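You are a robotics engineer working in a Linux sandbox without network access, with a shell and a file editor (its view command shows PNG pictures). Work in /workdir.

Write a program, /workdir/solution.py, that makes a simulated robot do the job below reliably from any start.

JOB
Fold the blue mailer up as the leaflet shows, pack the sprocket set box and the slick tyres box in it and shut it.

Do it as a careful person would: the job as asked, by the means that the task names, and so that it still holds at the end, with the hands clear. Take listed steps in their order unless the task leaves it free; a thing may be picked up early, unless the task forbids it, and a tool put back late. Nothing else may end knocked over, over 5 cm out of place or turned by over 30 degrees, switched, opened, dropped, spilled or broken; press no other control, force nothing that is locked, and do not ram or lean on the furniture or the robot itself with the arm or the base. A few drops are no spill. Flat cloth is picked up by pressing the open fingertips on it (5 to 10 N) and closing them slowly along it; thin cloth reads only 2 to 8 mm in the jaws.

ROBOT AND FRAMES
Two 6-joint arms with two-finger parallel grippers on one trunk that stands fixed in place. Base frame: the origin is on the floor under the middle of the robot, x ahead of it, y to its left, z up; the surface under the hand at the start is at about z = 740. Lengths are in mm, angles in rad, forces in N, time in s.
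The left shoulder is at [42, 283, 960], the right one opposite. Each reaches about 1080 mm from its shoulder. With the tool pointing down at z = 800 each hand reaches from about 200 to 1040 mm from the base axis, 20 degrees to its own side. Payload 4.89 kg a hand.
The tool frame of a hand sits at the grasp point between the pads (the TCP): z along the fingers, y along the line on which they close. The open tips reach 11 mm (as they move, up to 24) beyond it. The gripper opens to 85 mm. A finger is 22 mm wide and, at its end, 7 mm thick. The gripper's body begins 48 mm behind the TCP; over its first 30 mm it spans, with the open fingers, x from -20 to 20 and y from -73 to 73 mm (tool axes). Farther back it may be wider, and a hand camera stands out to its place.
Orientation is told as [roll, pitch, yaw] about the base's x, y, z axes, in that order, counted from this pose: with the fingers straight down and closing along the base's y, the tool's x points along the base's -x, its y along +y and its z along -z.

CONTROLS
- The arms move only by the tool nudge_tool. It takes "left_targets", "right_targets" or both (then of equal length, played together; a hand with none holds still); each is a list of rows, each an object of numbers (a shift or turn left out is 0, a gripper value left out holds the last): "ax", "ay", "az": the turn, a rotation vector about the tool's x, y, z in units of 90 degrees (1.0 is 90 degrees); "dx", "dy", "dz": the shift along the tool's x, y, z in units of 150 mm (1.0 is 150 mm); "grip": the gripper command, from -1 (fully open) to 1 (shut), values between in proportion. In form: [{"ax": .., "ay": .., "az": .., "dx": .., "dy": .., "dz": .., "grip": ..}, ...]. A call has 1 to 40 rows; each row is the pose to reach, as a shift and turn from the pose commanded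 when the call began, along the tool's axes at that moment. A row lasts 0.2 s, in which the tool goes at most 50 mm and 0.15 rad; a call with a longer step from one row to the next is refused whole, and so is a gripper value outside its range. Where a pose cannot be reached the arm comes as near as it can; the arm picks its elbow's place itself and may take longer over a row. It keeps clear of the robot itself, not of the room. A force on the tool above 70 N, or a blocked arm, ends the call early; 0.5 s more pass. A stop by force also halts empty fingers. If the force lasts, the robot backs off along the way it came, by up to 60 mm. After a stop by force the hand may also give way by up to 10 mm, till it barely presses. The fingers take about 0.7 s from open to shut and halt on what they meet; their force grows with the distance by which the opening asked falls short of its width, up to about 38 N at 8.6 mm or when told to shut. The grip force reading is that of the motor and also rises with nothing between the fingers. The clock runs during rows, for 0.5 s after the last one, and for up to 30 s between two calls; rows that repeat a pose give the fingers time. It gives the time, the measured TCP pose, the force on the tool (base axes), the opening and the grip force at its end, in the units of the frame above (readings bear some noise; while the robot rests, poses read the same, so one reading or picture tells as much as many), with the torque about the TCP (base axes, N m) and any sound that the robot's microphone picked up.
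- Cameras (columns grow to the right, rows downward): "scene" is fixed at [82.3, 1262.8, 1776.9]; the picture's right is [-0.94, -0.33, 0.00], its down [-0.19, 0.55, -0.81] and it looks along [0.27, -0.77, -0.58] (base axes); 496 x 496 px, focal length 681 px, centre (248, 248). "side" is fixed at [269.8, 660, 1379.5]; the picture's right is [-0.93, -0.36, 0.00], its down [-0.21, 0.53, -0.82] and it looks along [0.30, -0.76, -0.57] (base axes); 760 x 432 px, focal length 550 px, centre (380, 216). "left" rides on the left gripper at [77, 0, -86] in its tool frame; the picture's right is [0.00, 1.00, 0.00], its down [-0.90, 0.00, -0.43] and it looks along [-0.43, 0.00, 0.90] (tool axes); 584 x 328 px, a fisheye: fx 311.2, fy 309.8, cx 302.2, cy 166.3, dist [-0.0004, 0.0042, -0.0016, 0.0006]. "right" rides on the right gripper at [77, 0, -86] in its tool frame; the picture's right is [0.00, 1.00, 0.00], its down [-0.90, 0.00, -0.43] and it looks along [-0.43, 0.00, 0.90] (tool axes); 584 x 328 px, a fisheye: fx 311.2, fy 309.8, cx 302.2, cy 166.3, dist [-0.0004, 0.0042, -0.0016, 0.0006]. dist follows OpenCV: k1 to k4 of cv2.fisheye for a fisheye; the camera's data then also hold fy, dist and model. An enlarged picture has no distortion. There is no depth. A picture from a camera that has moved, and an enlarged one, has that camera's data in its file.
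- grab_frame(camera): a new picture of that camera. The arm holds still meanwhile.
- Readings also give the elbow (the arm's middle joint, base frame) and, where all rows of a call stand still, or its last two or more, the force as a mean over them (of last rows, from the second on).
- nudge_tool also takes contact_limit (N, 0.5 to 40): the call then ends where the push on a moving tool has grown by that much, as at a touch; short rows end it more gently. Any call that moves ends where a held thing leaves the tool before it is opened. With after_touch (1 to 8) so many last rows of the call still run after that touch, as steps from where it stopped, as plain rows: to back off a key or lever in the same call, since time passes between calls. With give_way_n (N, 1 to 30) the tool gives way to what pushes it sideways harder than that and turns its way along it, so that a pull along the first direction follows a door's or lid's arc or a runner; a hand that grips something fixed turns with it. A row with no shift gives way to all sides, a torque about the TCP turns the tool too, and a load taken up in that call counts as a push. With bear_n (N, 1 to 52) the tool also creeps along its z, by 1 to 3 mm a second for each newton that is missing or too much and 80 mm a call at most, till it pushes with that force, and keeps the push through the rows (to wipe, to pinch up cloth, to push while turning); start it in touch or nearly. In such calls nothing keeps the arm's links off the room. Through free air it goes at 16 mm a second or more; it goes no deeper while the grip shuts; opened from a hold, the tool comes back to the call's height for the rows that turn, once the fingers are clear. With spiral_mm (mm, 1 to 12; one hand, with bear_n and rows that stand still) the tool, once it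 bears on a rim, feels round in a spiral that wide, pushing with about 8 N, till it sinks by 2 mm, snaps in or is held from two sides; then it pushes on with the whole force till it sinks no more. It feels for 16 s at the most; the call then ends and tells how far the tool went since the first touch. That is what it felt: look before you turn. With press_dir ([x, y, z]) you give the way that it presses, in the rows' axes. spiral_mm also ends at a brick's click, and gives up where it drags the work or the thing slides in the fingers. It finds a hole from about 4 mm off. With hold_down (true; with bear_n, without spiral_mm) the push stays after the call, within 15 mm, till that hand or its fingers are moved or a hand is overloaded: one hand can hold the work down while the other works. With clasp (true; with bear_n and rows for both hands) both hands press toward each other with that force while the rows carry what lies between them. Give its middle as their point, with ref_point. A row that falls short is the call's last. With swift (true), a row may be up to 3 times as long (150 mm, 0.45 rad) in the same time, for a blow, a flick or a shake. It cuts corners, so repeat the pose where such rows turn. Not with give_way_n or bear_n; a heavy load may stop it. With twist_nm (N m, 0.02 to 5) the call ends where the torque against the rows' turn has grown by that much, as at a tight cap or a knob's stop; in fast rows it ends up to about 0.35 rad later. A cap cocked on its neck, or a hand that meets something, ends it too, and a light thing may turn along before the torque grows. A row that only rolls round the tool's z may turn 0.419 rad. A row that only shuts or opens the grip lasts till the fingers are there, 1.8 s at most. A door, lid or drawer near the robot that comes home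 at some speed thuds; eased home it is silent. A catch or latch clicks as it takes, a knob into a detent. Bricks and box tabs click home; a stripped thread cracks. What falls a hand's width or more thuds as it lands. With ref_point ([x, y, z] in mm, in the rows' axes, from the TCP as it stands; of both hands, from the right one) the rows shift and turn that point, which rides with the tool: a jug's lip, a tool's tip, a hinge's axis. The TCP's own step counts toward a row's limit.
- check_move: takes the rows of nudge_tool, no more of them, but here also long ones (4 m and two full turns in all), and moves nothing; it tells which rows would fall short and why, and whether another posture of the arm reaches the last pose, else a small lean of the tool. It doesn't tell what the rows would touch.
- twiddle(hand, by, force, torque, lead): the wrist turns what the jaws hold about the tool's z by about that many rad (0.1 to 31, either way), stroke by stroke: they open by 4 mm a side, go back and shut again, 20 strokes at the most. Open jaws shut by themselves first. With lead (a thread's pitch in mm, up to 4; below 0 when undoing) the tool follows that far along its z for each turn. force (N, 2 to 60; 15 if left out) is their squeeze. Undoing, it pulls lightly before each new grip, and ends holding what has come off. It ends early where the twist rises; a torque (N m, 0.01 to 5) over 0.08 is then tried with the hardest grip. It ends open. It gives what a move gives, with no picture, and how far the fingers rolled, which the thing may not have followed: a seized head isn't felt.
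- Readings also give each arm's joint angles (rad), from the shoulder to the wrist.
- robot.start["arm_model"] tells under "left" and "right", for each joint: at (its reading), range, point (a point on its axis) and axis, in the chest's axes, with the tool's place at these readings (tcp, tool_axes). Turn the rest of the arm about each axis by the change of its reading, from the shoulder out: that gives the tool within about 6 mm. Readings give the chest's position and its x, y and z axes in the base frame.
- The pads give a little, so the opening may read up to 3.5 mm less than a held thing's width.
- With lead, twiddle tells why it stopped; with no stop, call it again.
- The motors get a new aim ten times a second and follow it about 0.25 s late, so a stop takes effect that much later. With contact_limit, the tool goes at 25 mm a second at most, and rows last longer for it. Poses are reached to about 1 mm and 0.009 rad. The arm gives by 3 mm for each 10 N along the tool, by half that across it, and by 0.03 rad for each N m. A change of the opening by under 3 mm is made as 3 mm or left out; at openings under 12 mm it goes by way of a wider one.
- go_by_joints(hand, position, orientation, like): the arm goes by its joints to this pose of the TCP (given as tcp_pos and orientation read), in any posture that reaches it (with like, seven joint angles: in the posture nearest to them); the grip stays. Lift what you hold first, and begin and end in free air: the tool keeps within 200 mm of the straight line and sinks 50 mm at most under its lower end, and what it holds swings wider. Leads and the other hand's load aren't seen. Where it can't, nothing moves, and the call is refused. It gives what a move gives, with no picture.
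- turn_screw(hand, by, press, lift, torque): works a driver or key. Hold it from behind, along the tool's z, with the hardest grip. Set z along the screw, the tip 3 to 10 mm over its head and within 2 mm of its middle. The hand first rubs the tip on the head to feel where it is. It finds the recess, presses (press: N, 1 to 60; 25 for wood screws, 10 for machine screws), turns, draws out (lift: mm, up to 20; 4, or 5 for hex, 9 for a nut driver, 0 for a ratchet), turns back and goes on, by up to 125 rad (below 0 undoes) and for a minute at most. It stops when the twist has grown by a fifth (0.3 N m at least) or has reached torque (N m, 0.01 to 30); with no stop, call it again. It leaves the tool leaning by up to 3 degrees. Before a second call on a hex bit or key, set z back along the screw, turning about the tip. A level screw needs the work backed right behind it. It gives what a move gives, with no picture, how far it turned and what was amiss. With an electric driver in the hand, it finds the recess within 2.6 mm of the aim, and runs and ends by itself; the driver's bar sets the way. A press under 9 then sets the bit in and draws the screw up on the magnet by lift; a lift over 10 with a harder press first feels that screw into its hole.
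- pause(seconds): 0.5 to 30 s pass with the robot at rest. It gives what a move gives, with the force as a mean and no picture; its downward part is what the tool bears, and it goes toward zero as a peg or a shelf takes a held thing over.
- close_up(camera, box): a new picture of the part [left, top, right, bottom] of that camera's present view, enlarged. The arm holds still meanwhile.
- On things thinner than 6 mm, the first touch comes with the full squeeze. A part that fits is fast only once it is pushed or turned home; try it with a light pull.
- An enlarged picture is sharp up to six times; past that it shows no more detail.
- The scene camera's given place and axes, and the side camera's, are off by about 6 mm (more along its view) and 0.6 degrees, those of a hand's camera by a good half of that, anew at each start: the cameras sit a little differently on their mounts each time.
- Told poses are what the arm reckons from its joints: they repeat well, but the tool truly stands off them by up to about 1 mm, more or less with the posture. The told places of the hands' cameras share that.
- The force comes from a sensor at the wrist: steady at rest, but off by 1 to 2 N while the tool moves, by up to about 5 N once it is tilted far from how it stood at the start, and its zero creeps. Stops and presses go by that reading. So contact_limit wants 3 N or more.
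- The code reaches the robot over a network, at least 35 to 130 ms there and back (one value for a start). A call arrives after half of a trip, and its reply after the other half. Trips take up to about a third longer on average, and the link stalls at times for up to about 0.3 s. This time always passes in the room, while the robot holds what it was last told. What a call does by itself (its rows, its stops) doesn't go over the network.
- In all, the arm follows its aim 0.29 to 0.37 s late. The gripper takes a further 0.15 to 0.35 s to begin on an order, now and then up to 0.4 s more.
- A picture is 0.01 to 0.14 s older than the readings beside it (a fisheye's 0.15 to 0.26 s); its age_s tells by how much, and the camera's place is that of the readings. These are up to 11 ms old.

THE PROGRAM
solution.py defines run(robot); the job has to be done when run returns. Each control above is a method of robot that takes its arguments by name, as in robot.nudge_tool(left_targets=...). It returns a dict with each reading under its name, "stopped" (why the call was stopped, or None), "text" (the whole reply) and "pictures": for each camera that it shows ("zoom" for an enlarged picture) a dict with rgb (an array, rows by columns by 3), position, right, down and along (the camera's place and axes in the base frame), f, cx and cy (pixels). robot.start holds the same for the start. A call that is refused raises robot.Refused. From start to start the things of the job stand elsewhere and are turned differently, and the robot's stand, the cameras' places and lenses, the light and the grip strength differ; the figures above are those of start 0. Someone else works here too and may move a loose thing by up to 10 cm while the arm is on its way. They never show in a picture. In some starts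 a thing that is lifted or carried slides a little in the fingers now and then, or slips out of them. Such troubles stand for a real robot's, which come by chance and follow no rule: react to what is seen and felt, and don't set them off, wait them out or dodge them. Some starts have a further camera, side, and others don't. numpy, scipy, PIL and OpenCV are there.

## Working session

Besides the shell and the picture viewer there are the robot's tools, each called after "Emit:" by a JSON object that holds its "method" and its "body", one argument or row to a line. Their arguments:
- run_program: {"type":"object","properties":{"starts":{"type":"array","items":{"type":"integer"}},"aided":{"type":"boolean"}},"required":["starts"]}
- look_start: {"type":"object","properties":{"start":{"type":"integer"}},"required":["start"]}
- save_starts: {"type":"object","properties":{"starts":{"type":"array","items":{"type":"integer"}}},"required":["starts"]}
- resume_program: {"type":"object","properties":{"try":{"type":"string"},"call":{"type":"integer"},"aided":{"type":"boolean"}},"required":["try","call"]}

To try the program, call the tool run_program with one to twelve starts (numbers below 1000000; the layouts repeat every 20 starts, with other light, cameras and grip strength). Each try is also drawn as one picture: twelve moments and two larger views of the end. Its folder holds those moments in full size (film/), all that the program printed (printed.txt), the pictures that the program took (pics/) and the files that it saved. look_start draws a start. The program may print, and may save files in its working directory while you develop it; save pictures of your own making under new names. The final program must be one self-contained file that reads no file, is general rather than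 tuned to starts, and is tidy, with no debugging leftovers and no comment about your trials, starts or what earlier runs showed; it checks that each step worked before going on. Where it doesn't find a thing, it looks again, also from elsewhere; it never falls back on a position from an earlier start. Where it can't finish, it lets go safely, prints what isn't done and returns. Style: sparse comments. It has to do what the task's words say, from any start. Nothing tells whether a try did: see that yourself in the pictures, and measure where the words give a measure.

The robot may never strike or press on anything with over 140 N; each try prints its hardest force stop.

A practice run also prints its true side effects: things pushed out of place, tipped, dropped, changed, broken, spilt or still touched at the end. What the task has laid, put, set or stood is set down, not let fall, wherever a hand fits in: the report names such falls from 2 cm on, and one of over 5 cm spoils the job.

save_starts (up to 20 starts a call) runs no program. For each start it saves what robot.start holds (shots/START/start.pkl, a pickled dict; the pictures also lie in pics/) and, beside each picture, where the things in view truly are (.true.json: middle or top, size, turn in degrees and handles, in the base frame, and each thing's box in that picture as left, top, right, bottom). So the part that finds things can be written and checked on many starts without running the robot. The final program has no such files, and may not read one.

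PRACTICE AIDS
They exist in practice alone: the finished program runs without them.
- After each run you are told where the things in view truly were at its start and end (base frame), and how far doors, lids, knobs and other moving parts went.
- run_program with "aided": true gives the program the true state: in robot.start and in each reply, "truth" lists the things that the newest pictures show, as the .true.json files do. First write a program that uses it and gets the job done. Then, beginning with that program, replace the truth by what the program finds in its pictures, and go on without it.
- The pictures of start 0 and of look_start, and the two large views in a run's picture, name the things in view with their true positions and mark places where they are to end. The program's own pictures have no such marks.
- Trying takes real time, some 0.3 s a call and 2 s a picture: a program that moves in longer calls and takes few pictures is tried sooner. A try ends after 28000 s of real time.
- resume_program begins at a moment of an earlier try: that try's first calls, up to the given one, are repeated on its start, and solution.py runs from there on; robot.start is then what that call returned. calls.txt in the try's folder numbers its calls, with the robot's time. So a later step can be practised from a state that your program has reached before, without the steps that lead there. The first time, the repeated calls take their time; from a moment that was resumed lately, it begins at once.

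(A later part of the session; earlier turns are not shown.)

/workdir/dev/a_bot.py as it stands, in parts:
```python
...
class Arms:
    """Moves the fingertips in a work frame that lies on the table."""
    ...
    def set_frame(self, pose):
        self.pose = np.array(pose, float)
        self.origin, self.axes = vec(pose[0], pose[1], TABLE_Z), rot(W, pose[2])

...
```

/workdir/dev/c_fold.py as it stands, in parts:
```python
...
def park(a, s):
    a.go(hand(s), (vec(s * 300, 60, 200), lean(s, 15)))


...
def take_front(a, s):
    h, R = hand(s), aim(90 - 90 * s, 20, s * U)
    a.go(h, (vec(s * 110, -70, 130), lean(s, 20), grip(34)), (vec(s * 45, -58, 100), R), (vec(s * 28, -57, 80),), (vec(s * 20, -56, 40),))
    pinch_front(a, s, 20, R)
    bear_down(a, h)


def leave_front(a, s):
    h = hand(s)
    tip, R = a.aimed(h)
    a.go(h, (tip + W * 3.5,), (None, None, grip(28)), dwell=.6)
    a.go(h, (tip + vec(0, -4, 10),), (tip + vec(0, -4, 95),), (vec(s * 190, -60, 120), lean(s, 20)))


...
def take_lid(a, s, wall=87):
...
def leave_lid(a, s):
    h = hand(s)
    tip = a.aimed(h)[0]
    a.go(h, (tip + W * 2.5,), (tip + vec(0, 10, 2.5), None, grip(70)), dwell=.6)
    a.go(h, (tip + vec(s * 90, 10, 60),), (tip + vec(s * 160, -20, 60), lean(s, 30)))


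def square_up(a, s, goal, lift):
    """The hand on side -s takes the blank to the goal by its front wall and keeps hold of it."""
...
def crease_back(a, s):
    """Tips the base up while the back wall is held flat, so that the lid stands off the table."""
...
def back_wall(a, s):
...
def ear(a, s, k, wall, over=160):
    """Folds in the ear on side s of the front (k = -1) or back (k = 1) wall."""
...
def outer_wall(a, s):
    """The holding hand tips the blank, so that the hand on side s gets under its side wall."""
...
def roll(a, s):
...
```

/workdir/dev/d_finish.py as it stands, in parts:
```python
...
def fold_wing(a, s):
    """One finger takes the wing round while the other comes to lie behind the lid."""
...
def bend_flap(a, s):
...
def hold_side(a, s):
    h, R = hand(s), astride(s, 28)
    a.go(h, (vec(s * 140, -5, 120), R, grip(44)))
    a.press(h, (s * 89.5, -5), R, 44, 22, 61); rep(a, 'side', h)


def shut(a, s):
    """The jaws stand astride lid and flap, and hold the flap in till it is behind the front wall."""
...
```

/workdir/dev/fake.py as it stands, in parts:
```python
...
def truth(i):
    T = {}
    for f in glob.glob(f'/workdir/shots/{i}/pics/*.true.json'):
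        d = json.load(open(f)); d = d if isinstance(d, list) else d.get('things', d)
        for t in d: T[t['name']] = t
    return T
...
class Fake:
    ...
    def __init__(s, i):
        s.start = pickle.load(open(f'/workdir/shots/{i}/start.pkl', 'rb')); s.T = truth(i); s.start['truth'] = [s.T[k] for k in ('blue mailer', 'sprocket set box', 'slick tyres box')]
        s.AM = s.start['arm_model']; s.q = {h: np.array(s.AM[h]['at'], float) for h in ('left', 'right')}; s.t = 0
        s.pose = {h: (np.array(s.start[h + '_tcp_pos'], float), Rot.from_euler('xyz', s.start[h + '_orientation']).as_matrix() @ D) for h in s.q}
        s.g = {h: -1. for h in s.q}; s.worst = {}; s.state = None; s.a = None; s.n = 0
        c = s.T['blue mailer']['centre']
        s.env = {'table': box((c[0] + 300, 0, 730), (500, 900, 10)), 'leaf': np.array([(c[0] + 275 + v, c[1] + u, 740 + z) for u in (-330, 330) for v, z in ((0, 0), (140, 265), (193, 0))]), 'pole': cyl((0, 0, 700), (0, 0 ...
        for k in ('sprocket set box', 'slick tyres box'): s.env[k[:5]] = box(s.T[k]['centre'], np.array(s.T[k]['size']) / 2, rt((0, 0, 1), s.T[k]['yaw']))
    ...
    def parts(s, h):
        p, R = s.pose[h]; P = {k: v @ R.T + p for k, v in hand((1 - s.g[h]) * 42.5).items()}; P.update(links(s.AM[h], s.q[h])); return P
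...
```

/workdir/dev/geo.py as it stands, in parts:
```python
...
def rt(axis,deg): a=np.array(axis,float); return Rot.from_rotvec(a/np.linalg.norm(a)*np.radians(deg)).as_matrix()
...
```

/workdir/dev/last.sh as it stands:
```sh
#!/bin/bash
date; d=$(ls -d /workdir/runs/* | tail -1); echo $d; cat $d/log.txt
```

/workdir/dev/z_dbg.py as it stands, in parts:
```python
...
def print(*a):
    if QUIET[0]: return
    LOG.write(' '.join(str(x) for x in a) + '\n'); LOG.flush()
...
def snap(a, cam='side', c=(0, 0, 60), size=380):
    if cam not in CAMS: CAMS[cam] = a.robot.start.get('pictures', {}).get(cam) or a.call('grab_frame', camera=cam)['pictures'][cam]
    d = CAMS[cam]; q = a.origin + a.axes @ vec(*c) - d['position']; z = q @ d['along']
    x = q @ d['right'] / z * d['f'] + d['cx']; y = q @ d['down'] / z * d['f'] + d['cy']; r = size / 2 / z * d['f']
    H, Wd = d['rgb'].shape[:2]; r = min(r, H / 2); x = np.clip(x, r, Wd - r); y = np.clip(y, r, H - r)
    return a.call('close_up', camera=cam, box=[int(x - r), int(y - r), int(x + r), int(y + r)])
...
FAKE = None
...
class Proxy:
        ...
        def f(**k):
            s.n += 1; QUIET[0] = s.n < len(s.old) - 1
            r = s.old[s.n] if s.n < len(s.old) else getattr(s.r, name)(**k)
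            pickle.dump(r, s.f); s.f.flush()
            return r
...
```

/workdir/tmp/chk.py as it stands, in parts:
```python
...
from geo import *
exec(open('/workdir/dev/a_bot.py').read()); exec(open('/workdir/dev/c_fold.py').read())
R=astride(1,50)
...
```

Emit:
{"method": "resume_program", "body": {
  "try": "030_start13",
  "call": 122,
  "aided": true
}}

```text
start 13: the program ran to its end; ended at 439 s after 39 calls; force stops 0; side effects: none; picture: runs/032_start13/film.png
truly, at the start (base frame, mm): blue mailer middle [451.0, -15.0, 741.0], turned -83.0 degrees; sprocket set box middle [577.0, 275.0, 749.0], turned 129.0 degrees; blue mailer inside top [455.0, -14.0, 743.0], turned -83.0 degrees; slick tyres box middle [509.0, -392.0, 749.0], turned 1.0 degrees; blue mailer right inner wall middle [474.0, -197.0, 741.0], turned to -0.0 degrees (shut 90.0, open 0.0); blue mailer right wall top middle [469.0, -163.0, 741.0], turned to -0.0 degrees (shut 90.0, open 0.0); blue mailer right back ear middle [544.0, -106.0, 741.0], turned to 0.0 degrees (shut 90.0, open 0.0); blue mailer left lid wing middle [602.0, 100.0, 741.0], turned to 0.0 degrees (shut 90.0, open 0.0); blue mailer right outer wall middle [465.0, -129.0, 741.0], turned to -0.0 degrees (shut 90.0, open 0.0); blue mailer right lid wing middle [626.0, -88.0, 741.0], turned to 0.0 degrees (shut 90.0, open 0.0); blue mailer left back ear middle [519.0, 97.0, 741.0], turned to 0.0 degrees (shut 90.0, open 0.0); blue mailer right front ear middle [383.0, -127.0, 741.0], turned to -0.0 degrees (shut 90.0, open 0.0); blue mailer tuck flap middle [691.0, 16.0, 741.0], turned to -0.0 degrees (shut 90.0, open 0.0); blue mailer left inner wall middle [428.0, 168.0, 741.0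], turned to -0.0 degrees (shut 90.0, open 0.0); blue mailer left wall top middle [432.0, 134.0, 741.0], turned to -0.0 degrees (shut 90.0, open 0.0); blue mailer lid middle [614.0, 6.0, 741.0], turned to -0.0 degrees (shut 90.0, open 0.0)
truly, at the end (base frame, mm): blue mailer middle [433.0, 37.0, 741.0], turned -89.0 degrees; sprocket set box middle [577.0, 275.0, 749.0], turned 129.0 degrees; blue mailer inside top [437.0, 37.0, 743.0], turned -89.0 degrees; slick tyres box middle [509.0, -392.0, 749.0], turned 1.0 degrees; blue mailer left wall top middle [432.0, 117.0, 804.0], turned to 92.1 degrees (shut 90.0, open 0.0); blue mailer right wall top middle [434.0, -43.0, 804.0], turned to 94.0 degrees (shut 90.0, open 0.0); blue mailer left outer wall middle [432.0, 120.0, 773.0], turned to 89.6 degrees (shut 90.0, open 0.0); blue mailer right outer wall middle [435.0, -47.0, 773.0], turned to 89.6 degrees (shut 90.0, open 0.0); blue mailer left lid wing middle [434.0, 108.0, 779.0], turned to 91.3 degrees (shut 90.0, open 0.0); blue mailer right lid wing middle [436.0, -34.0, 779.0], turned to 93.3 degrees (shut 90.0, open 0.0); blue mailer left inner wall middle [432.0, 113.0, 774.0], turned to 87.2 degrees (shut 90.0, open 0.0); blue mailer right inner wall middle [434.0, -40.0, 773.0], turned to 85.4 degrees (shut 90.0, open 0.0); blue mailer right front ear middle [405.0, -44.0, 772.0], turned to 89.8 degrees (shut 90.0, open 0.0); blue mailer right back ear middle [463.0, -43.0, 771.0], turned to 89.5 degrees (shut 90.0, open 0.0); blue mailer lid middle [433.0, 37.0, 802.0], turned to 91.4 degrees (shut 90.0, open 0.0); blue mailer tuck flap middle [384.0, 36.0, 772.0], turned to 88.2 degrees (shut 90.0, open 0.0)
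truly, parts that move: blue mailer right inner wall turns from 90 (shut) to 0 (open) degrees: -0 at the start, -0 to 85.4 on the way, 85.4 at the end; blue mailer right wall top turns from 90 (shut) to 0 (open) degrees: -0 at the start, -0 to 94.2 on the way, 94 at the end; blue mailer right back ear turns from 90 (shut) to 0 (open) degrees: 0 at the start, 0 to 90.1 on the way, 89.5 at the end; blue mailer left lid wing turns from 90 (shut) to 0 (open) degrees: 0 at the start, -0.1 to 158.9 on the way, 91.3 at the end; blue mailer right outer wall turns from 90 (shut) to 0 (open) degrees: -0 at the start, -0 to 90.4 on the way, 89.6 at the end; blue mailer right lid wing turns from 90 (shut) to 0 (open) degrees: 0 at the start, -0.2 to 161.2 on the way, 93.3 at the end; blue mailer left back ear turns from 90 (shut) to 0 (open) degrees: 0 at the start, 0 to 0 on the way, 0 at the end; blue mailer right front ear turns from 90 (shut) to 0 (open) degrees: -0 at the start, -0 to 90 on the way, 89.8 at the end
```

```bash
cd /workdir && dev/last.sh | cut -c1-220
```

```text
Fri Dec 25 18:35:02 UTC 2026
/workdir/runs/032_start13
astride #1 t329 L[-53.7 81.2 122.4] e[0.3 -0.8 0.5] F[0.1 0.7 2. ] g85.1 M[0 0 1] 0 0 | FW89 BW89 L-2 LOW90 LWT93 LIW86 RFE89 RBE89 ROW90 RWT94 RIW85
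lid #3 t333 L[-53.4 53.8 122.4] e[0.6 -0.2 0.4] F[0.4 0.7 2. ] g2.9 M[1 0 1] 0 0 | L-0
borne #4 t334 L[-53.5 54.2 122.3] e[0.5 0.2 2.8] F[0.6 0.5 10.3] g2.9 M[1 0 2] 0 0 |
behind #5 t338 R[108.7 99.2 95.9] e[-0.4 -0.3 0.4] F[1.6 -0.1 0.8] g47.7 M[1 0 2] 0 1 |
w120 #6 t342 R[58.7 46.9 96.3] e[-0.4 0.3 0.8] F[3. -0.6 0.7] g48.0 M[1 0 2] -1 0 | RLW121
wing #7 t348 L[-54. 54.5 122.2] e[-0. 0.5 2.7] F[-0.7 1.2 10.2] g2.9 R[43.7 49.4 97.8] e[-0.9 0.5 0.6] F[2.2 -0.9 0.1] g14.4 M[1 1 2] 0 1 | RLW161
rel #9 t351 R[141.6 53.5 130.3] e[-0.8 -0.3 -0.2] F[1.5 -0.6 0.2] g48.3 M[1 1 2] 0 1 | RLW94
flap #11 t360 L[-53.7 54.2 122.1] e[0.3 0.2 2.7] F[-1. 0.3 10.1] g3.2 R[10.1 7.8 161. ] e[-1. 1. 1.8] F[2.1 0.2 3.7] M[0 -1 2] -1 1 | L1 TF108
rel #12 t362 R[128.8 19.7 220.3] e[-1.2 -0.3 0.3] F[1.5 -0.4 0.7] M[1 0 2] 0 1 | TF61
side #16 t369 R[87. -4.3 61.1] e[0.3 -1.1 6.5] F[1.8 -3.4 21.3] g45.1 M[1 0 2] 0 0 | L-0
left #18 t374 M[1 1 2] 0 0 |
behind #19 t379 L[-109.3 99. 96.2] e[-0.2 -0.5 0.7] F[0. 0.5 1.3] g48.0 M[1 1 2] 0 0 |
w120 #20 t382 L[-59.8 46.2 96. ] e[-0.7 -0.4 0.5] F[-2.2 1. 2.2] g48.0 M[0 1 4] 0 2 | BW91 L4 LLW117
wing #21 t388 L[-44.7 48.5 97.2] e[-0.2 -0.4 0. ] F[-0.6 0.4 1.2] g14.4 R[87.5 -3.4 60.6] e[0.8 -0.2 6. ] F[2.6 -1.3 20.3] g44.8 M[0 1 3] 0 1 | L-1 LLW159
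rel #23 t391 L[-142.8 53.6 130.6] e[-0.4 -0.3 0. ] F[0.8 0.4 1.5] g48.3 M[0 2 2] 0 0 | BW89 LLW91
astride #25 t396 L[-12.1 17. 146.7] e[-0.3 0.1 1.4] F[1.2 0.1 4.9] g31.2 R[87.2 -3.3 60.5] e[0.5 -0.1 5.9] F[2.3 -1.2 20.9] g44.8 M[0 2 1] 0 0 | BW91 L17 TF113
l50 #26 t399 L[-11.1 -9.3 103.1] e[0.1 -0.5 2.6] F[0.1 -1.6 9.6] g43.5 R[86.9 -3.4 60.1] e[0.2 -0.2 5.6] F[2.6 -1.3 22.5] g45.1 M[0 2 1] 0 0 | L48 TF119 LWT92 LIW87
l58 #27 t401 L[-10.5 -12.3 93.7] e[0.1 0.2 2.4] F[0.6 -1.7 9.4] g49.9 M[0 2 1] 0 0 | L57 TF115
l66 #28 t402 L[-9.6 -13.7 81.9] e[0.1 -0. 2.3] F[0.9 -1.6 8.5] g60.5 R[86.9 -3.3 60. ] e[0.2 -0. 5.4] F[3.1 -1.4 22.4] g45.1 M[0 2 1] 0 0 | L66 TF107
let #29 t404 L[-8.3 -26. 79.7] e[-0.4 2. 1. ] F[-0.8 4.2 4.2] g72.8 R[86.9 -3.3 59.9] e[0.2 -0. 5.3] F[3.4 -1.7 22.2] g45.1 M[0 1 1] 0 0 | TF105
l90 #30 t407 L[-8.3 -30.6 61.2] e[-0.4 1.4 1.2] F[-0.7 2.4 5.3] g72.3 R[87. -3.3 59.9] e[0.3 -0. 5.3] F[3.4 -1.4 22.1] g45.1 M[0 1 1] 0 0 | L91 TF88
held #31 t412 L[-8.3 -30.7 61.2] e[-0.4 1.3 1.2] F[-0.6 2.3 5.7] g72.3 R[86.9 -3.3 59.9] e[0.2 -0. 5.3] F[3.3 -1.3 21.9] g45.1 M[0 1 1] 0 0 |
off #32 t413 L[-7.9 -31.8 99.9] e[0.2 -0.1 0.4] F[0.2 -0.1 0.4] g72.0 R[86.9 -3.3 59.9] e[0.2 -0.1 5.3] F[3.3 -1.3 21.7] g45.1 M[0 1 1] 0 0 |
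   ! 33 ['stopped in row 3 (right hand): the held thing left the tool; the commanded pose is now the measured one']
off #34 t415 M[-1 1 1] 0 0 |
end #36 t428 M[-1 1 1] 0 0 |
end #39 t439 M[-1 1 1] 0 0 |
```

```bash
cd /workdir
cp dev/a_bot.py dev/a_bot_032.py; cp dev/c_fold.py dev/c_fold_032.py; cp dev/d_finish.py dev/d_finish_032.py
cat shots/0/pics/000_left.json; python3 - <<'EOF'
import cv2,numpy as np,pickle
ims=[]
for i in range(20):
    d=pickle.load(open(f'/workdir/shots/{i}/start.pkl','rb'))
    im=d['pictures']['left']['rgb'][:,:,::-1].copy(); im=cv2.resize(im,(438,246),interpolation=cv2.INTER_AREA); cv2.putText(im,str(i),(4,16),0,.6,(0,255,255),2); ims.append(im)
print({k:(v if k!='rgb' else v.shape) for k,v in d['pictures']['left'].items()})
cv2.imwrite('/workdir/tmp/a.png',np.vstack([np.hstack(ims[i:i+4]) for i in range(0,20,4)]))
EOF
ls runs/003*/pics runs/004*/pics | head -40
```

```text
{"position": [567.3, 206.1, 1164.6], "right": [0.0001, 1.0, 0.001], "down": [0.9031, -0.0006, 0.4294], "along": [0.4294, 0.0008, -0.9031], "f": 311.2, "cx": 302.2, "cy": 166.3, "fy": 309.8, "dist": [-0.0004, 0.0042, -0.0016, 0.0006], "model": "fisheye", "age_s": 0.221}{'position': array([ 537.4,  337. , 1095.9]), 'right': array([ 4.e-04,  1.e+00, -2.e-04]), 'down': array([ 9.018e-01, -3.000e-04,  4.321e-01]), 'along': array([ 4.321e-01, -3.000e-04, -9.018e-01]), 'f': 311.2, 'cx': 302.2, 'cy': 166.3, 'fy': 309.8, 'dist': array([-0.0004,  0.0042, -0.0016,  0.0006]), 'model': 'fisheye', 'age_s': 0.182, 'rgb': (328, 584, 3)}
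runs/003_start3/pics:
000_left.json
000_left.png
000_right.json
000_right.png
000_scene.json
000_scene.png
000_side.json
000_side.png
002_zoom.json
002_zoom.png
004_left.json
004_left.png
005_zoom.json
005_zoom.png
008_left.json
008_left.png
009_zoom.json
009_zoom.png
010_zoom.json
010_zoom.png

runs/004_start3/pics:
000_left.json
000_left.png
000_right.json
000_right.png
000_scene.json
000_scene.png
000_side.json
000_side.png
002_zoom.json
002_zoom.png
003_zoom.json
003_zoom.png
004_zoom.json
004_zoom.png
005_zoom.json
005_zoom.png
006_zoom.json
```

View /workdir/tmp/a.png

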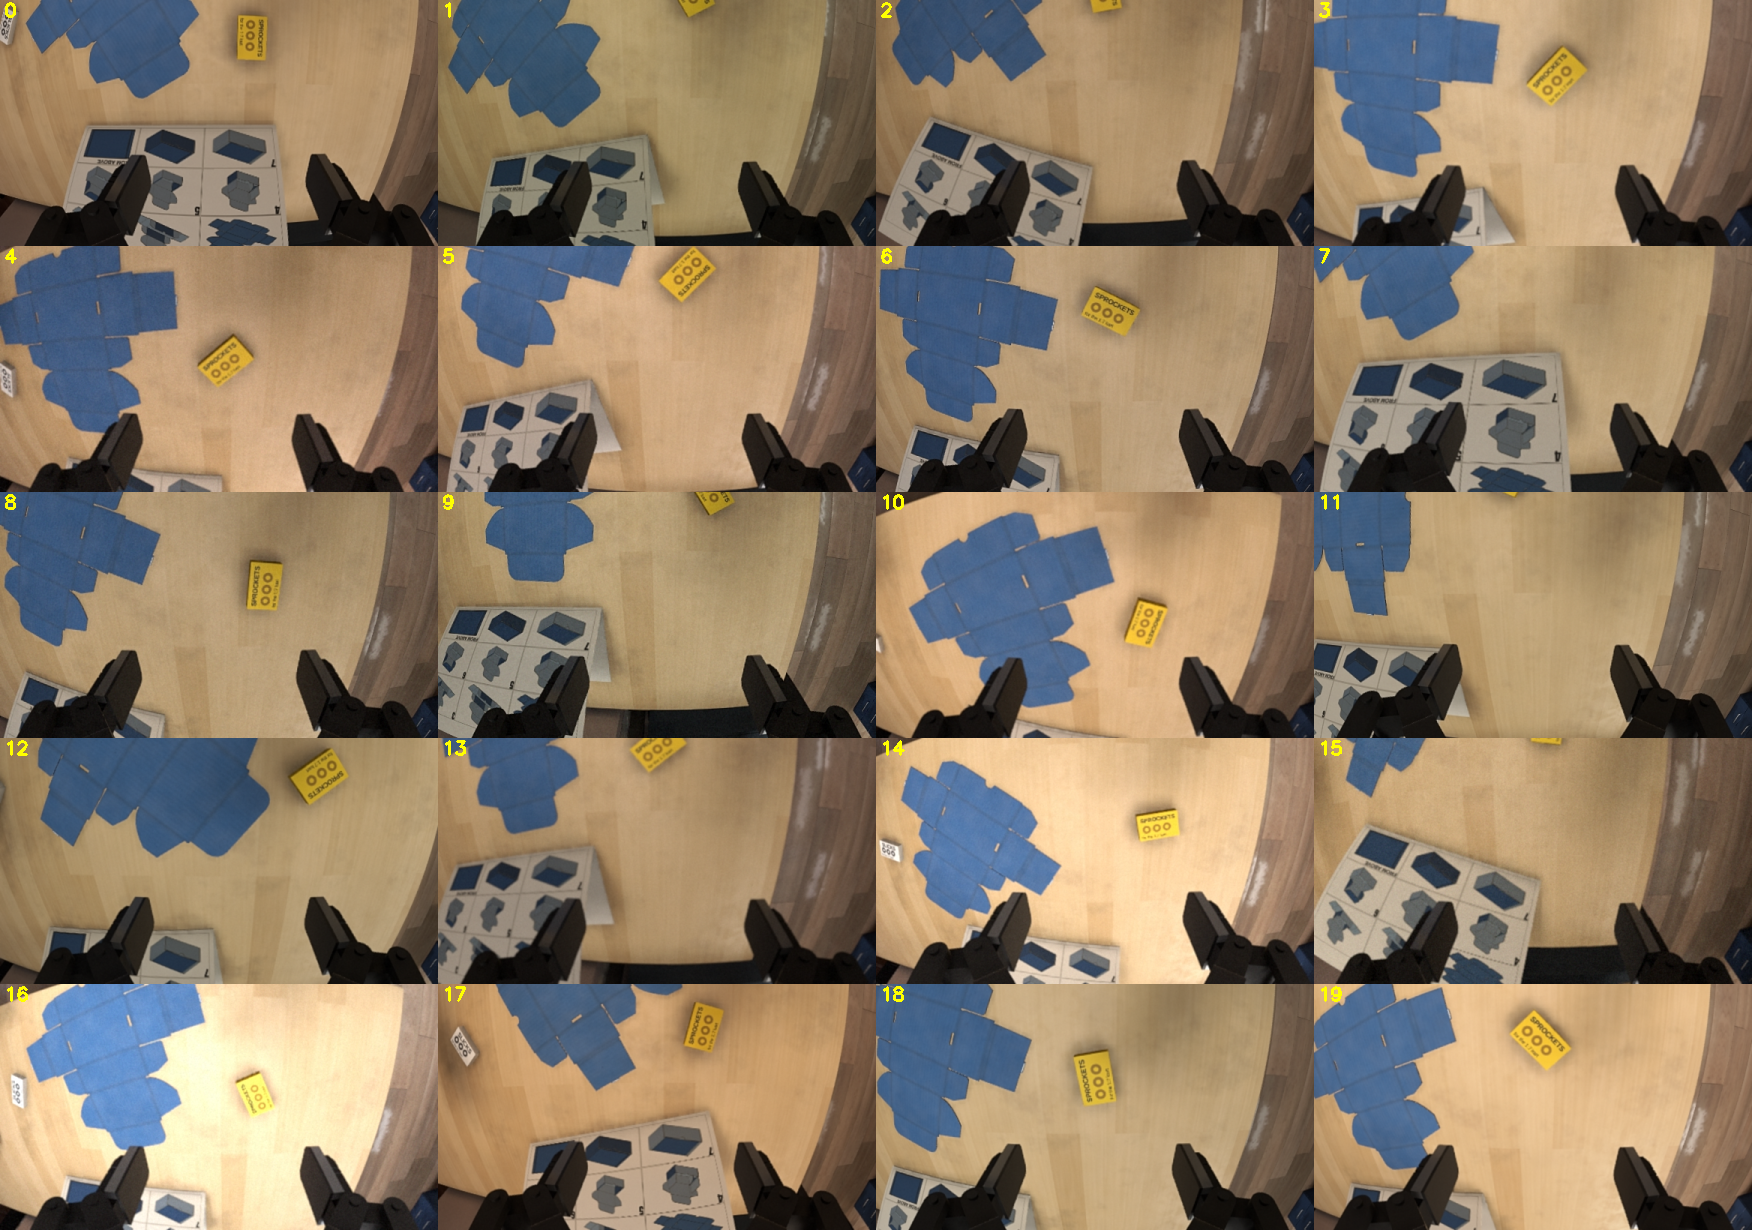

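```bash
cd /workdir && python3 - <<'EOF'
import cv2,numpy as np,pickle
ims=[]
for i in range(20):
    d=pickle.load(open(f'/workdir/shots/{i}/start.pkl','rb'))
    im=d['pictures']['right']['rgb'][:,:,::-1].copy(); im=cv2.resize(im,(438,246),interpolation=cv2.INTER_AREA); cv2.putText(im,str(i),(4,16),0,.6,(0,255,255),2); ims.append(im)
    print(i, np.round(d['left_tcp_pos']), np.round(d['right_tcp_pos']), list(d['pictures']), d['left_orientation'], d['right_orientation'], d['left_finger_gap'])
cv2.imwrite('/workdir/tmp/a.png',np.vstack([np.hstack(ims[i:i+4]) for i in range(0,20,4)]))
EOF
python3 - <<'EOF'
import sys; sys.path.insert(0,'/workdir/dev')
from fake import truth
for i in range(20):
    T=truth(i); f=lambda k:(T[k]['centre'][:2],T[k]['yaw']) if k in T else None
    print(i,*[f(k) for k in T if k in('blue mailer','sprocket set box','slick tyres box')],[(k,T[k]['centre'][:2],T[k].get('yaw')) for k in T if 'mailer' not in k and 'box' not in k])
EOF
```

```text
0 [ 644.  207. 1079.] [ 534. -293. 1073.] ['scene', 'right', 'left', 'side'] [0.0, 0.0, 0.0] [0.0, 0.0, 0.0] 85.3
1 [ 681.  264. 1054.] [ 620. -276.  973.] ['scene', 'right', 'left', 'side'] [0.0, 0.0, 0.0] [0.0, 0.002, -0.002] 85.3
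2 [ 607.  251. 1080.] [ 559. -323. 1074.] ['scene', 'right', 'left', 'side'] [0.0, 0.0, 0.0] [0.0, 0.0, 0.0] 85.2
3 [ 525.  334. 1000.] [ 538. -157. 1005.] ['scene', 'right', 'left', 'side'] [0.0, 0.0, 0.0] [0.0, 0.0, 0.0] 85.2
4 [ 574.  283. 1011.] [ 578. -171. 1051.] ['scene', 'right', 'left', 'side'] [0.0, 0.0, -0.002] [0.0, 0.0, 0.0] 85.2
5 [ 708.  350. 1036.] [ 550. -108. 1052.] ['scene', 'right', 'left', 'side'] [0.0, 0.0, 0.0] [0.0, 0.0, -0.002] 85.3
6 [ 625.  256. 1027.] [ 509. -306.  999.] ['scene', 'right', 'left', 'side'] [0.0, 0.002, 0.0] [0.002, 0.002, 0.0] 85.2
7 [ 714.  356. 1015.] [ 540. -152. 1000.] ['scene', 'right', 'left', 'side'] [0.0, 0.0, 0.0] [0.0, 0.002, -0.002] 85.2
8 [ 630.  234. 1018.] [ 566. -349. 1051.] ['scene', 'right', 'left', 'side'] [0.0, 0.0, 0.0] [0.0, -0.002, 0.004] 85.2
9 [ 651.  271. 1067.] [ 697. -316. 1002.] ['scene', 'right', 'left', 'side'] [0.0, 0.0, -0.002] [0.0, 0.0, 0.0] 85.1
10 [ 537.  162. 1008.] [ 535. -303. 1001.] ['scene', 'right', 'left', 'side'] [0.0, 0.0, 0.002] [0.0, -0.002, -0.002] 85.2
11 [593. 350. 990.] [ 599. -245. 1007.] ['scene', 'right', 'left', 'side'] [0.004, -0.002, -0.005] [0.0, 0.002, -0.002] 85.2
12 [526. 192. 994.] [ 550. -233. 1029.] ['scene', 'right', 'left', 'side'] [0.0, 0.0, -0.002] [0.0, 0.0, 0.0] 85.1
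13 [ 673.  286. 1062.] [ 586. -342. 1032.] ['scene', 'right', 'left', 'side'] [0.0, 0.0, -0.002] [0.0, -0.002, 0.0] 85.1
14 [ 612.  280. 1080.] [ 564. -258. 1035.] ['scene', 'right', 'left', 'side'] [0.0, 0.0, 0.0] [0.0, 0.0, 0.0] 85.1
15 [ 671.  285. 1081.] [ 645. -223. 1082.] ['scene', 'right', 'left', 'side'] [0.0, 0.0, 0.0] [0.0, 0.0, 0.0] 85.3
16 [ 551.  100. 1078.] [ 468. -431.  973.] ['scene', 'right', 'left', 'side'] [0.0, 0.0, 0.0] [0.0, 0.0, 0.0] 85.1
17 [ 574.  189. 1062.] [ 637. -253. 1008.] ['scene', 'right', 'left', 'side'] [0.0, 0.0, -0.002] [0.002, -0.002, 0.0] 85.2
18 [660. 237. 988.] [ 488. -355. 1076.] ['scene', 'right', 'left', 'side'] [0.0, 0.0, 0.0] [0.0, 0.0, 0.0] 85.3
19 [ 614.  336. 1010.] [ 673. -341. 1072.] ['scene', 'right', 'left', 'side'] [0.0, 0.0, 0.0] [0.0, 0.0, -0.002] 85.1
0 ([454.0, -42.0], -62.0) ([603.0, 250.0], -1.0) ([504.0, -317.0], -33.0) []
1 ([550.0, -61.0], -54.0) ([548.0, 304.0], 30.0) ([570.0, -358.0], -126.0) []
2 ([433.0, -8.0], -147.0) ([470.0, 252.0], 11.0) ([507.0, -419.0], 58.0) []
3 ([460.0, 57.0], -100.0) ([528.0, 359.0], 138.0) ([587.0, -302.0], -169.0) []
4 ([547.0, -3.0], -89.0) ([643.0, 288.0], 131.0) ([682.0, -243.0], -27.0) []
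5 ([534.0, 90.0], -112.0) ([636.0, 382.0], -43.0) ([626.0, -325.0], 13.0) []
6 ([582.0, -36.0], -106.0) ([617.0, 267.0], 63.0) ([609.0, -387.0], 21.0) []
7 ([479.0, 65.0], -67.0) ([546.0, 364.0], -58.0) ([547.0, -229.0], 112.0) []
8 ([533.0, -76.0], -116.0) ([668.0, 300.0], 177.0) ([655.0, -363.0], -95.0) []
9 ([417.0, 36.0], -96.0) ([529.0, 348.0], 32.0) ([518.0, -338.0], -150.0) [('orange club t-shirt', [615.0, -634.0], None)]
10 ([585.0, -39.0], -73.0) ([637.0, 232.0], -15.0) ([689.0, -467.0], 73.0) []
11 ([461.0, 38.0], 175.0) ([449.0, 312.0], -26.0) ([523.0, -304.0], 178.0) []
12 ([386.0, 12.0], -40.0) ([469.0, 325.0], -51.0) ([455.0, -304.0], 134.0) []
13 ([451.0, -15.0], -83.0) ([577.0, 275.0], 129.0) ([509.0, -392.0], 1.0) []
14 ([660.0, -9.0], -126.0) ([658.0, 381.0], 101.0) ([697.0, -295.0], 74.0) []
15 ([438.0, 1.0], 146.0) ([528.0, 299.0], 174.0) ([517.0, -342.0], 87.0) []
16 ([510.0, -154.0], -76.0) ([642.0, 159.0], -155.0) ([620.0, -434.0], 158.0) []
17 ([445.0, -4.0], 29.0) ([534.0, 258.0], 166.0) ([531.0, -262.0], 33.0) []
18 ([580.0, -79.0], -115.0) ([688.0, 229.0], -171.0) ([638.0, -399.0], -169.0) []
19 ([593.0, -15.0], -77.0) ([591.0, 337.0], 44.0) ([663.0, -271.0], 165.0) [('orange club t-shirt', [765.0, -584.0], None)]
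```

View /workdir/tmp/a.png

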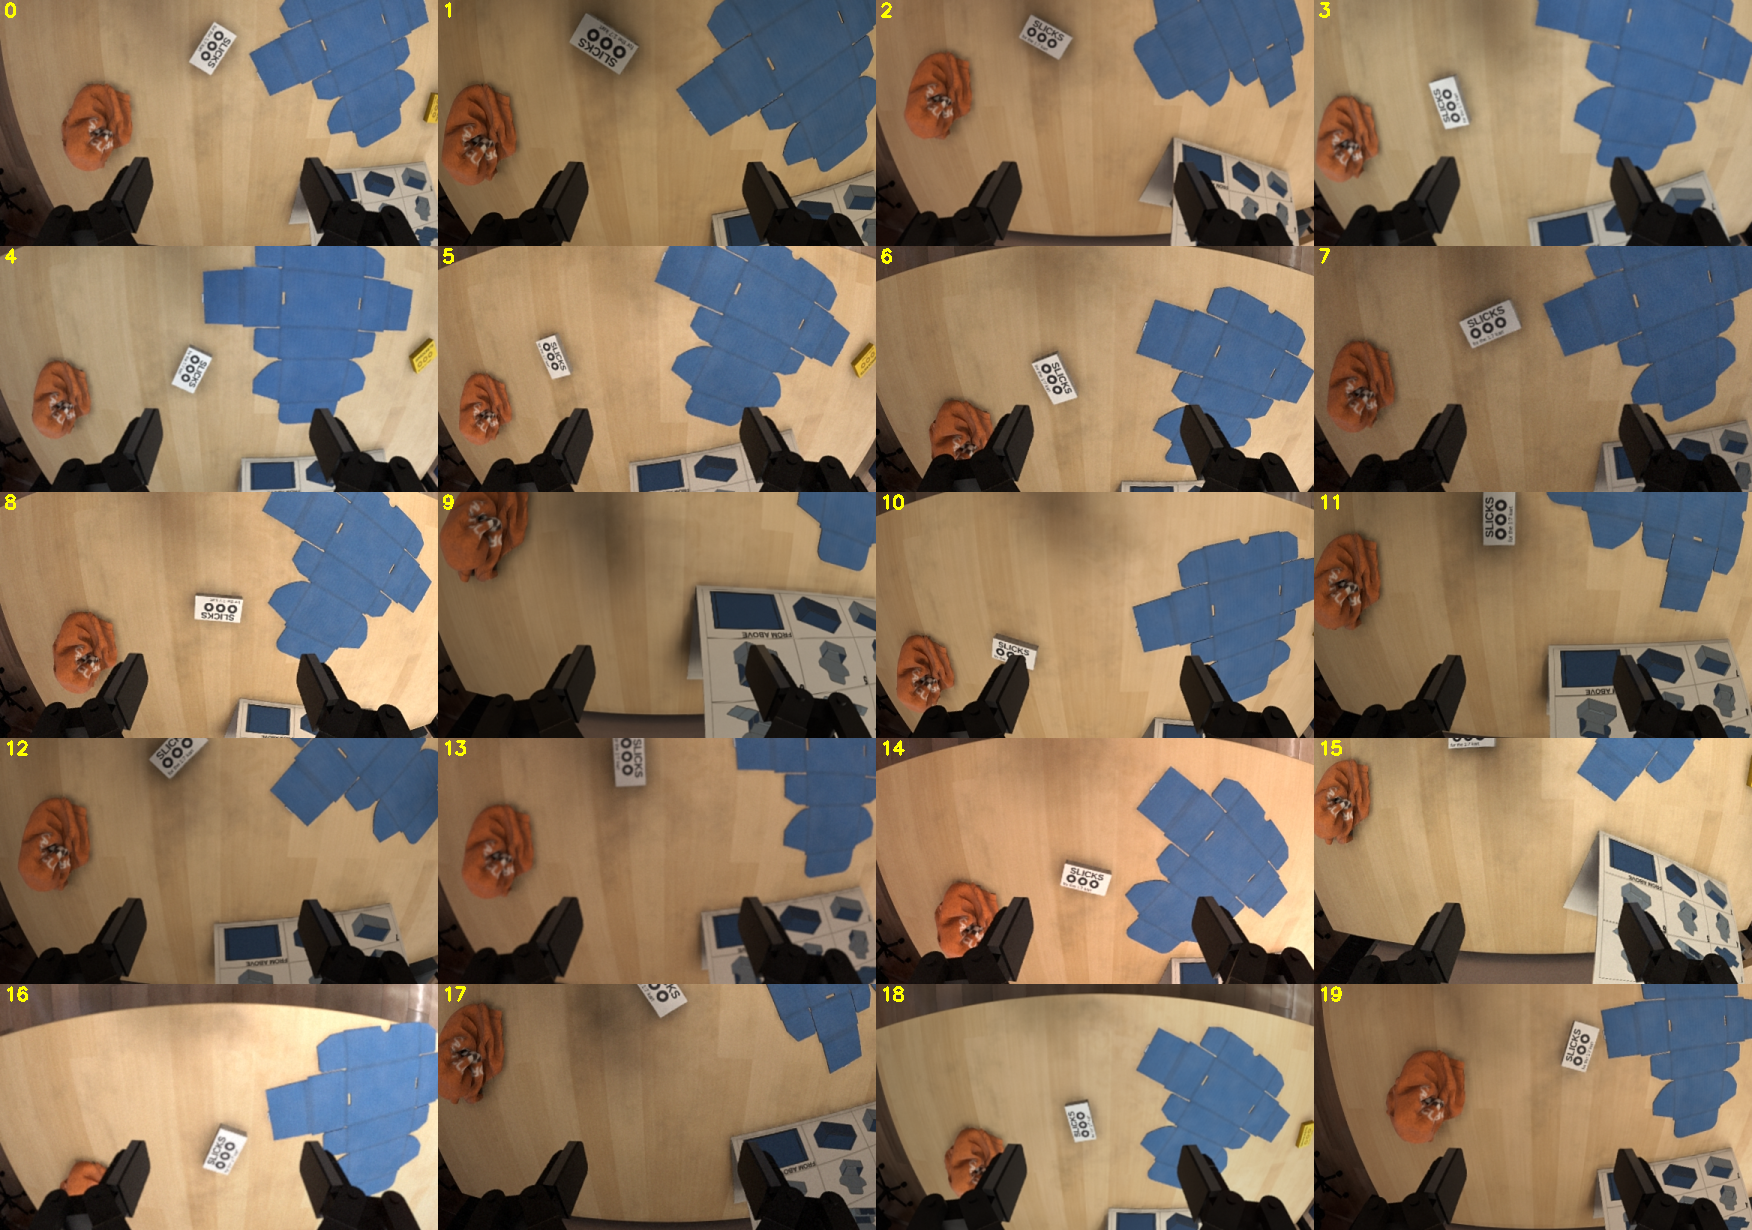

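```bash
cd /workdir && cat > tmp/scan.py <<'EOF'
import sys,os; sys.path.insert(0,'/workdir/dev')
from fake import *
SRC=''.join(open('/workdir/dev/'+f).read() for f in ('a_bot.py','z_dbg.py','c_fold.py','d_finish.py'))
def job(arg):
    x,y,s=arg; os.chdir('/workdir/tmp'); F=Fake(13); G={}; exec(SRC,G); out={}; low=[]
    F.env={'table':F.env['table'],'pole':F.env['pole']}
    def check(hs):
        if (x,y)!=(500,0): return
        for h in hs:
            for k,v in F.parts(h).items():
                q=(v-F.a.origin)@F.a.axes; low.append(q[q[:,2]<24])
    F.check=check
    def rep(a,tag,*h):
        for k,(v,w) in F.worst.items():
            if k[1:]=='J' and v>.16: continue
            if k[1:]=='S' and v>.2: continue
            if k[1:]=='el' and v>.3: continue
            out.setdefault(k,[]).append((v,tag))
        F.worst={}
    G.update(rep=rep,snap=lambda *a,**k:None,need=lambda *a:None,print=lambda *a:None,FAKE=F); g=type('g',(),G)
    a=G['Arms'](F); F.a=a; a.set_frame((x,y,-90)); g.park(a,1); g.park(a,-1); F.worst={}
    g.square_up(a,s,np.array([x,y,-90.]),40); g.crease_back(a,s); g.back_wall(a,s); g.take_front(a,-s)
    g.ear(a,s,-1,90); g.ear(a,s,1,75); g.leave_front(a,-s); g.take_front(a,s); g.ear(a,-s,-1,90); g.ear(a,-s,1,75); g.leave_front(a,s); g.take_lid(a,s)
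    g.outer_wall(a,-s); g.roll(a,-s); g.park(a,-s); g.leave_lid(a,s); g.take_lid(a,-s); g.outer_wall(a,s); g.roll(a,s); g.park(a,s); g.leave_lid(a,-s)
    g.take_lid(a,s,88.8); g.fold_wing(a,-s); g.bend_flap(a,-s); g.hold_side(a,-s); g.leave_lid(a,s); g.fold_wing(a,s); g.shut(a,s)
    if low: np.save(f'/workdir/tmp/low{s}.npy',np.vstack(low))
    return f'{arg}: '+' '.join(f'{k}{min(v)[0]}@{min(v)[1]}' for k,v in out.items())
with Pool(2) as p:
    for o in p.imap(job,[(x,y,-1) for x in (385,410,440,500,580,640) for y in (-140,-70,0,70,140)]): print(o,flush=True)
low=np.load('/workdir/tmp/low-1.npy')
for v in range(-140,300,20):
    q=low[(low[:,1]>=v)&(low[:,1]<v+20)]
    if len(q): print(v,round(q[:,0].min()),round(q[:,0].max()),end=' | ')
EOF
time python3 tmp/scan.py
```

```text
(385, -140, -1): rJ0.03@ear
(385, -70, -1): rJ0.07@ear
(385, 0, -1): lJ0.15@ear rJ0.15@ear
(385, 70, -1): lJ0.07@ear
(385, 140, -1): lJ0.03@ear
(410, -140, -1): rJ0.09@ear
(410, -70, -1): rJ0.13@ear
(410, 0, -1): 
(410, 70, -1): lJ0.13@ear
(410, 140, -1): lJ0.09@ear
(440, -140, -1): rJ0.16@ear
(440, -70, -1): 
(440, 0, -1): 
(440, 70, -1): 
(440, 140, -1): lJ0.16@ear
(500, -140, -1): 
(500, -70, -1): 
(500, 0, -1): 
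(500, 70, -1): 
(500, 140, -1): 
(580, -140, -1): 
(580, -70, -1): 
(580, 0, -1): 
(580, 70, -1): 
(580, 140, -1): 
(640, -140, -1): 
(640, -70, -1): 
(640, 0, -1): 
(640, 70, -1): 
(640, 140, -1): rJ0.07@tipped rel0.11@tipped
-80 -30 30 | -60 -30 156 | -40 -30 156 | -20 -287 287 | 0 -287 287 | 20 -219 219 | 40 -226 226 | 60 -225 225 | 80 -226 226 | 100 -210 210 | 200 -166 -52 | 220 -213 -50 | 240 -216 -105 | 
real	0m14.548s
user	0m28.391s
sys	0m0.165s
```

```bash
cd /workdir && cat > tmp/plan.py <<'EOF'
import sys; sys.path.insert(0,'/workdir/dev')
from fake import *
def room(p):  # clearance of points (u,v) from the zone
    u,v=np.abs(p[:,0]),p[:,1]
    return min(np.maximum(u-290,np.abs(v)-22).min(), np.maximum(u-226,np.abs(v-25)-95).min(), np.maximum(u-216,np.abs(v-100)-170).min())
for i in range(20):
    T=truth(i); x0,y0=T['blue mailer']['centre'][:2]
    P=np.vstack([[np.array(T[k]['centre'][:2])+rt((0,0,1),T[k]['yaw'])[:2,:2]@(np.array(T[k]['size'][:2])/2*[a,b]) for a in np.linspace(-1,1,7) for b in np.linspace(-1,1,5)] for k in ('sprocket set box','slick tyres box')])
    best=[]
    for x in np.arange(max(400,x0-70),max(405,x0-20)+1,5):
        for y in range(-90,91,5):
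            if abs(y)>x-375: continue
            c=room(np.c_[y-P[:,1],P[:,0]-x]); best.append((min(c,25)-.03*abs(y)-.03*abs(x-x0+25),c,x,y))
    _,c,x,y=max(best); print(i,(x0,y0),(x,y),round(c))
EOF
python3 tmp/plan.py
```

```text
0 (454.0, -42.0) (np.float64(405.0), -20) 28
1 (550.0, -61.0) (np.float64(485.0), -55) 28
2 (433.0, -8.0) (np.float64(400.0), -15) 5
3 (460.0, 57.0) (np.float64(435.0), 0) 51
4 (547.0, -3.0) (np.float64(522.0), 20) 6
5 (534.0, 90.0) (np.float64(509.0), 0) 49
6 (582.0, -36.0) (np.float64(527.0), -30) 25
7 (479.0, 65.0) (np.float64(454.0), 70) 22
8 (533.0, -76.0) (np.float64(508.0), 0) 49
9 (417.0, 36.0) (np.int64(400), 0) 49
10 (585.0, -39.0) (np.float64(545.0), -55) 26
11 (461.0, 38.0) (np.float64(400.0), -25) 25
12 (386.0, 12.0) (np.int64(400), 25) 9
13 (451.0, -15.0) (np.float64(425.0), -15) 28
14 (660.0, -9.0) (np.float64(620.0), 5) 27
15 (438.0, 1.0) (np.float64(415.0), 0) 44
16 (510.0, -154.0) (np.float64(485.0), -90) -6
17 (445.0, -4.0) (np.float64(415.0), 0) 4
18 (580.0, -79.0) (np.float64(555.0), -55) 27
19 (593.0, -15.0) (np.float64(523.0), 10) 18
```

```bash
cd /workdir && cat > tmp/col.py <<'EOF'
import sys; sys.path.insert(0,'/workdir/dev')
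from fake import *
def proj(d,P):
    q=(P-d['position'])@np.c_[d['right'],d['down'],d['along']]; r=np.hypot(q[:,0],q[:,1]); t=np.arctan2(r,q[:,2]); k=d['dist']; t=t*(1+k[0]*t**2+k[1]*t**4+k[2]*t**6+k[3]*t**8)
    return np.c_[d['cx']+d['f']*t*q[:,0]/r,d['cy']+d['fy']*t*q[:,1]/r]
for i in range(20):
    T=truth(i); S=pickle.load(open(f'/workdir/shots/{i}/start.pkl','rb')); o=f'{i:2d}'
    for h,k in (('left','sprocket set box'),('right','slick tyres box')):
        d=S['pictures'][h]; im=d['rgb'].astype(float); w=(im[...,0]-im[...,2])/(im[...,0]+im[...,2]+20)
        wood=np.median(im[(w>.06)&(w<.42)&(im[...,1]>60)],0); g=np.array([200,165,120])/wood; g/=g[1]
        def at(name,f,top):
            t=T[name]; P=np.array([np.array(t['centre'])+rt((0,0,1),t['yaw'])@(np.array(t['size'])/2*[a*f,b*f,1]) for a in np.linspace(-1,1,15) for b in np.linspace(-1,1,9)]); p=proj(d,P).round().astype(int)
            p=p[(p[:,0]>=0)&(p[:,0]<584)&(p[:,1]>=0)&(p[:,1]<328)]
            if len(p)<40: return '      -       '
            c=im[p[:,1],p[:,0]]; c=np.median(c[c.sum(1)>=np.median(c.sum(1))],0)*g
            return f'{(c[0]-c[2])/(c[0]+c[2]+20):5.2f} {c[1]/c[0]:.2f} {c[1]:3.0f}'
        ww=(im[...,0]*g[0]-im[...,2]*g[2])/(im[...,0]*g[0]+im[...,2]*g[2]+20); m=(w>.06)&(w<.42)&(im[...,1]>60)
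        o+=f' | wood{wood.astype(int)} {np.percentile(ww[m],[2,98]).round(2)} blue {at("blue mailer",.7,0)} box {at(k,.8,0)}'
    print(o)
EOF
python3 tmp/col.py
```

```text
 0 | wood[167 140 104] [0.1  0.29] blue       -        box  0.60 0.78 153 | wood[178 149 109] [0.08 0.27] blue -0.30 1.41 109 box  0.04 0.95 211
 1 | wood[148 133  92] [0.1  0.29] blue -0.27 1.34  86 box       -        | wood[151 121  81] [0.03 0.27] blue -0.31 1.44  84 box  0.03 0.97 122
 2 | wood[160 136  99] [0.1  0.29] blue       -        box       -        | wood[170 134  95] [0.06 0.27] blue -0.30 1.42  95 box  0.03 0.96 153
 3 | wood[199 168 128] [0.11 0.28] blue -0.28 1.40 106 box  0.55 0.80 179 | wood[178 155 117] [0.17 0.29] blue -0.29 1.41 106 box  0.05 0.95 216
 4 | wood[181 146 110] [0.13 0.27] blue -0.29 1.41  91 box  0.56 0.80 172 | wood[179 156 122] [0.18 0.3 ] blue -0.29 1.42 112 box  0.05 0.96 230
 5 | wood[189 156 119] [0.11 0.29] blue       -        box  0.59 0.79 174 | wood[190 154 112] [0.09 0.28] blue -0.30 1.43 111 box  0.05 0.96 213
 6 | wood[176 148 112] [0.11 0.27] blue -0.28 1.40  90 box  0.56 0.80 162 | wood[177 145 106] [0.14 0.28] blue -0.29 1.42 107 box  0.05 0.96 211
 7 | wood[173 153 115] [0.12 0.3 ] blue       -        box       -        | wood[141 113  82] [0.08 0.27] blue -0.30 1.44  86 box  0.04 0.97 154
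 8 | wood[173 147 110] [0.12 0.27] blue -0.29 1.40  88 box  0.55 0.80 160 | wood[194 158 115] [0.11 0.28] blue -0.28 1.39 121 box  0.05 0.96 239
 9 | wood[163 145 107] [0.11 0.3 ] blue       -        box  0.63 0.77 147 | wood[144 116  82] [0.07 0.27] blue       -        box       -       
10 | wood[206 166 121] [0.12 0.27] blue -0.28 1.38 107 box  0.56 0.81 198 | wood[182 148 105] [0.13 0.28] blue -0.29 1.40 101 box  0.04 0.97 211
11 | wood[178 152 111] [0.1  0.28] blue -0.27 1.37  95 box       -        | wood[148 120  84] [0.06 0.28] blue -0.29 1.43  97 box  0.04 0.96 136
12 | wood[173 149 109] [0.11 0.29] blue -0.28 1.40  88 box  0.62 0.79 158 | wood[150 122  87] [0.09 0.28] blue       -        box  0.04 0.95 138
13 | wood[160 137 102] [0.11 0.3 ] blue       -        box  0.59 0.77 166 | wood[153 118  84] [0.05 0.27] blue -0.30 1.43  88 box  0.04 0.96 140
14 | wood[236 199 151] [0.12 0.29] blue -0.26 1.35 126 box  0.52 0.87 226 | wood[212 160 115] [0.09 0.28] blue -0.28 1.38 120 box  0.02 1.02 237
15 | wood[179 150 109] [0.1  0.28] blue       -        box       -        | wood[199 166 119] [0.08 0.27] blue       -        box  0.04 0.95 186
16 | wood[253 226 179] [0.15 0.3 ] blue -0.24 1.32 152 box  0.40 0.92 253 | wood[222 185 142] [0.14 0.28] blue -0.27 1.38 145 box  0.06 0.95 235
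17 | wood[189 149 103] [0.08 0.28] blue -0.28 1.38  99 box  0.57 0.79 147 | wood[139 110  78] [0.06 0.27] blue       -        box  0.03 0.98 179
18 | wood[187 159 118] [0.11 0.27] blue -0.28 1.40 100 box  0.53 0.82 184 | wood[186 157 118] [0.14 0.28] blue -0.27 1.42 113 box  0.03 0.98 216
19 | wood[222 182 135] [0.12 0.28] blue -0.27 1.38 111 box  0.57 0.81 199 | wood[163 129  90] [0.06 0.27] blue -0.29 1.41 100 box  0.04 0.97 202
```

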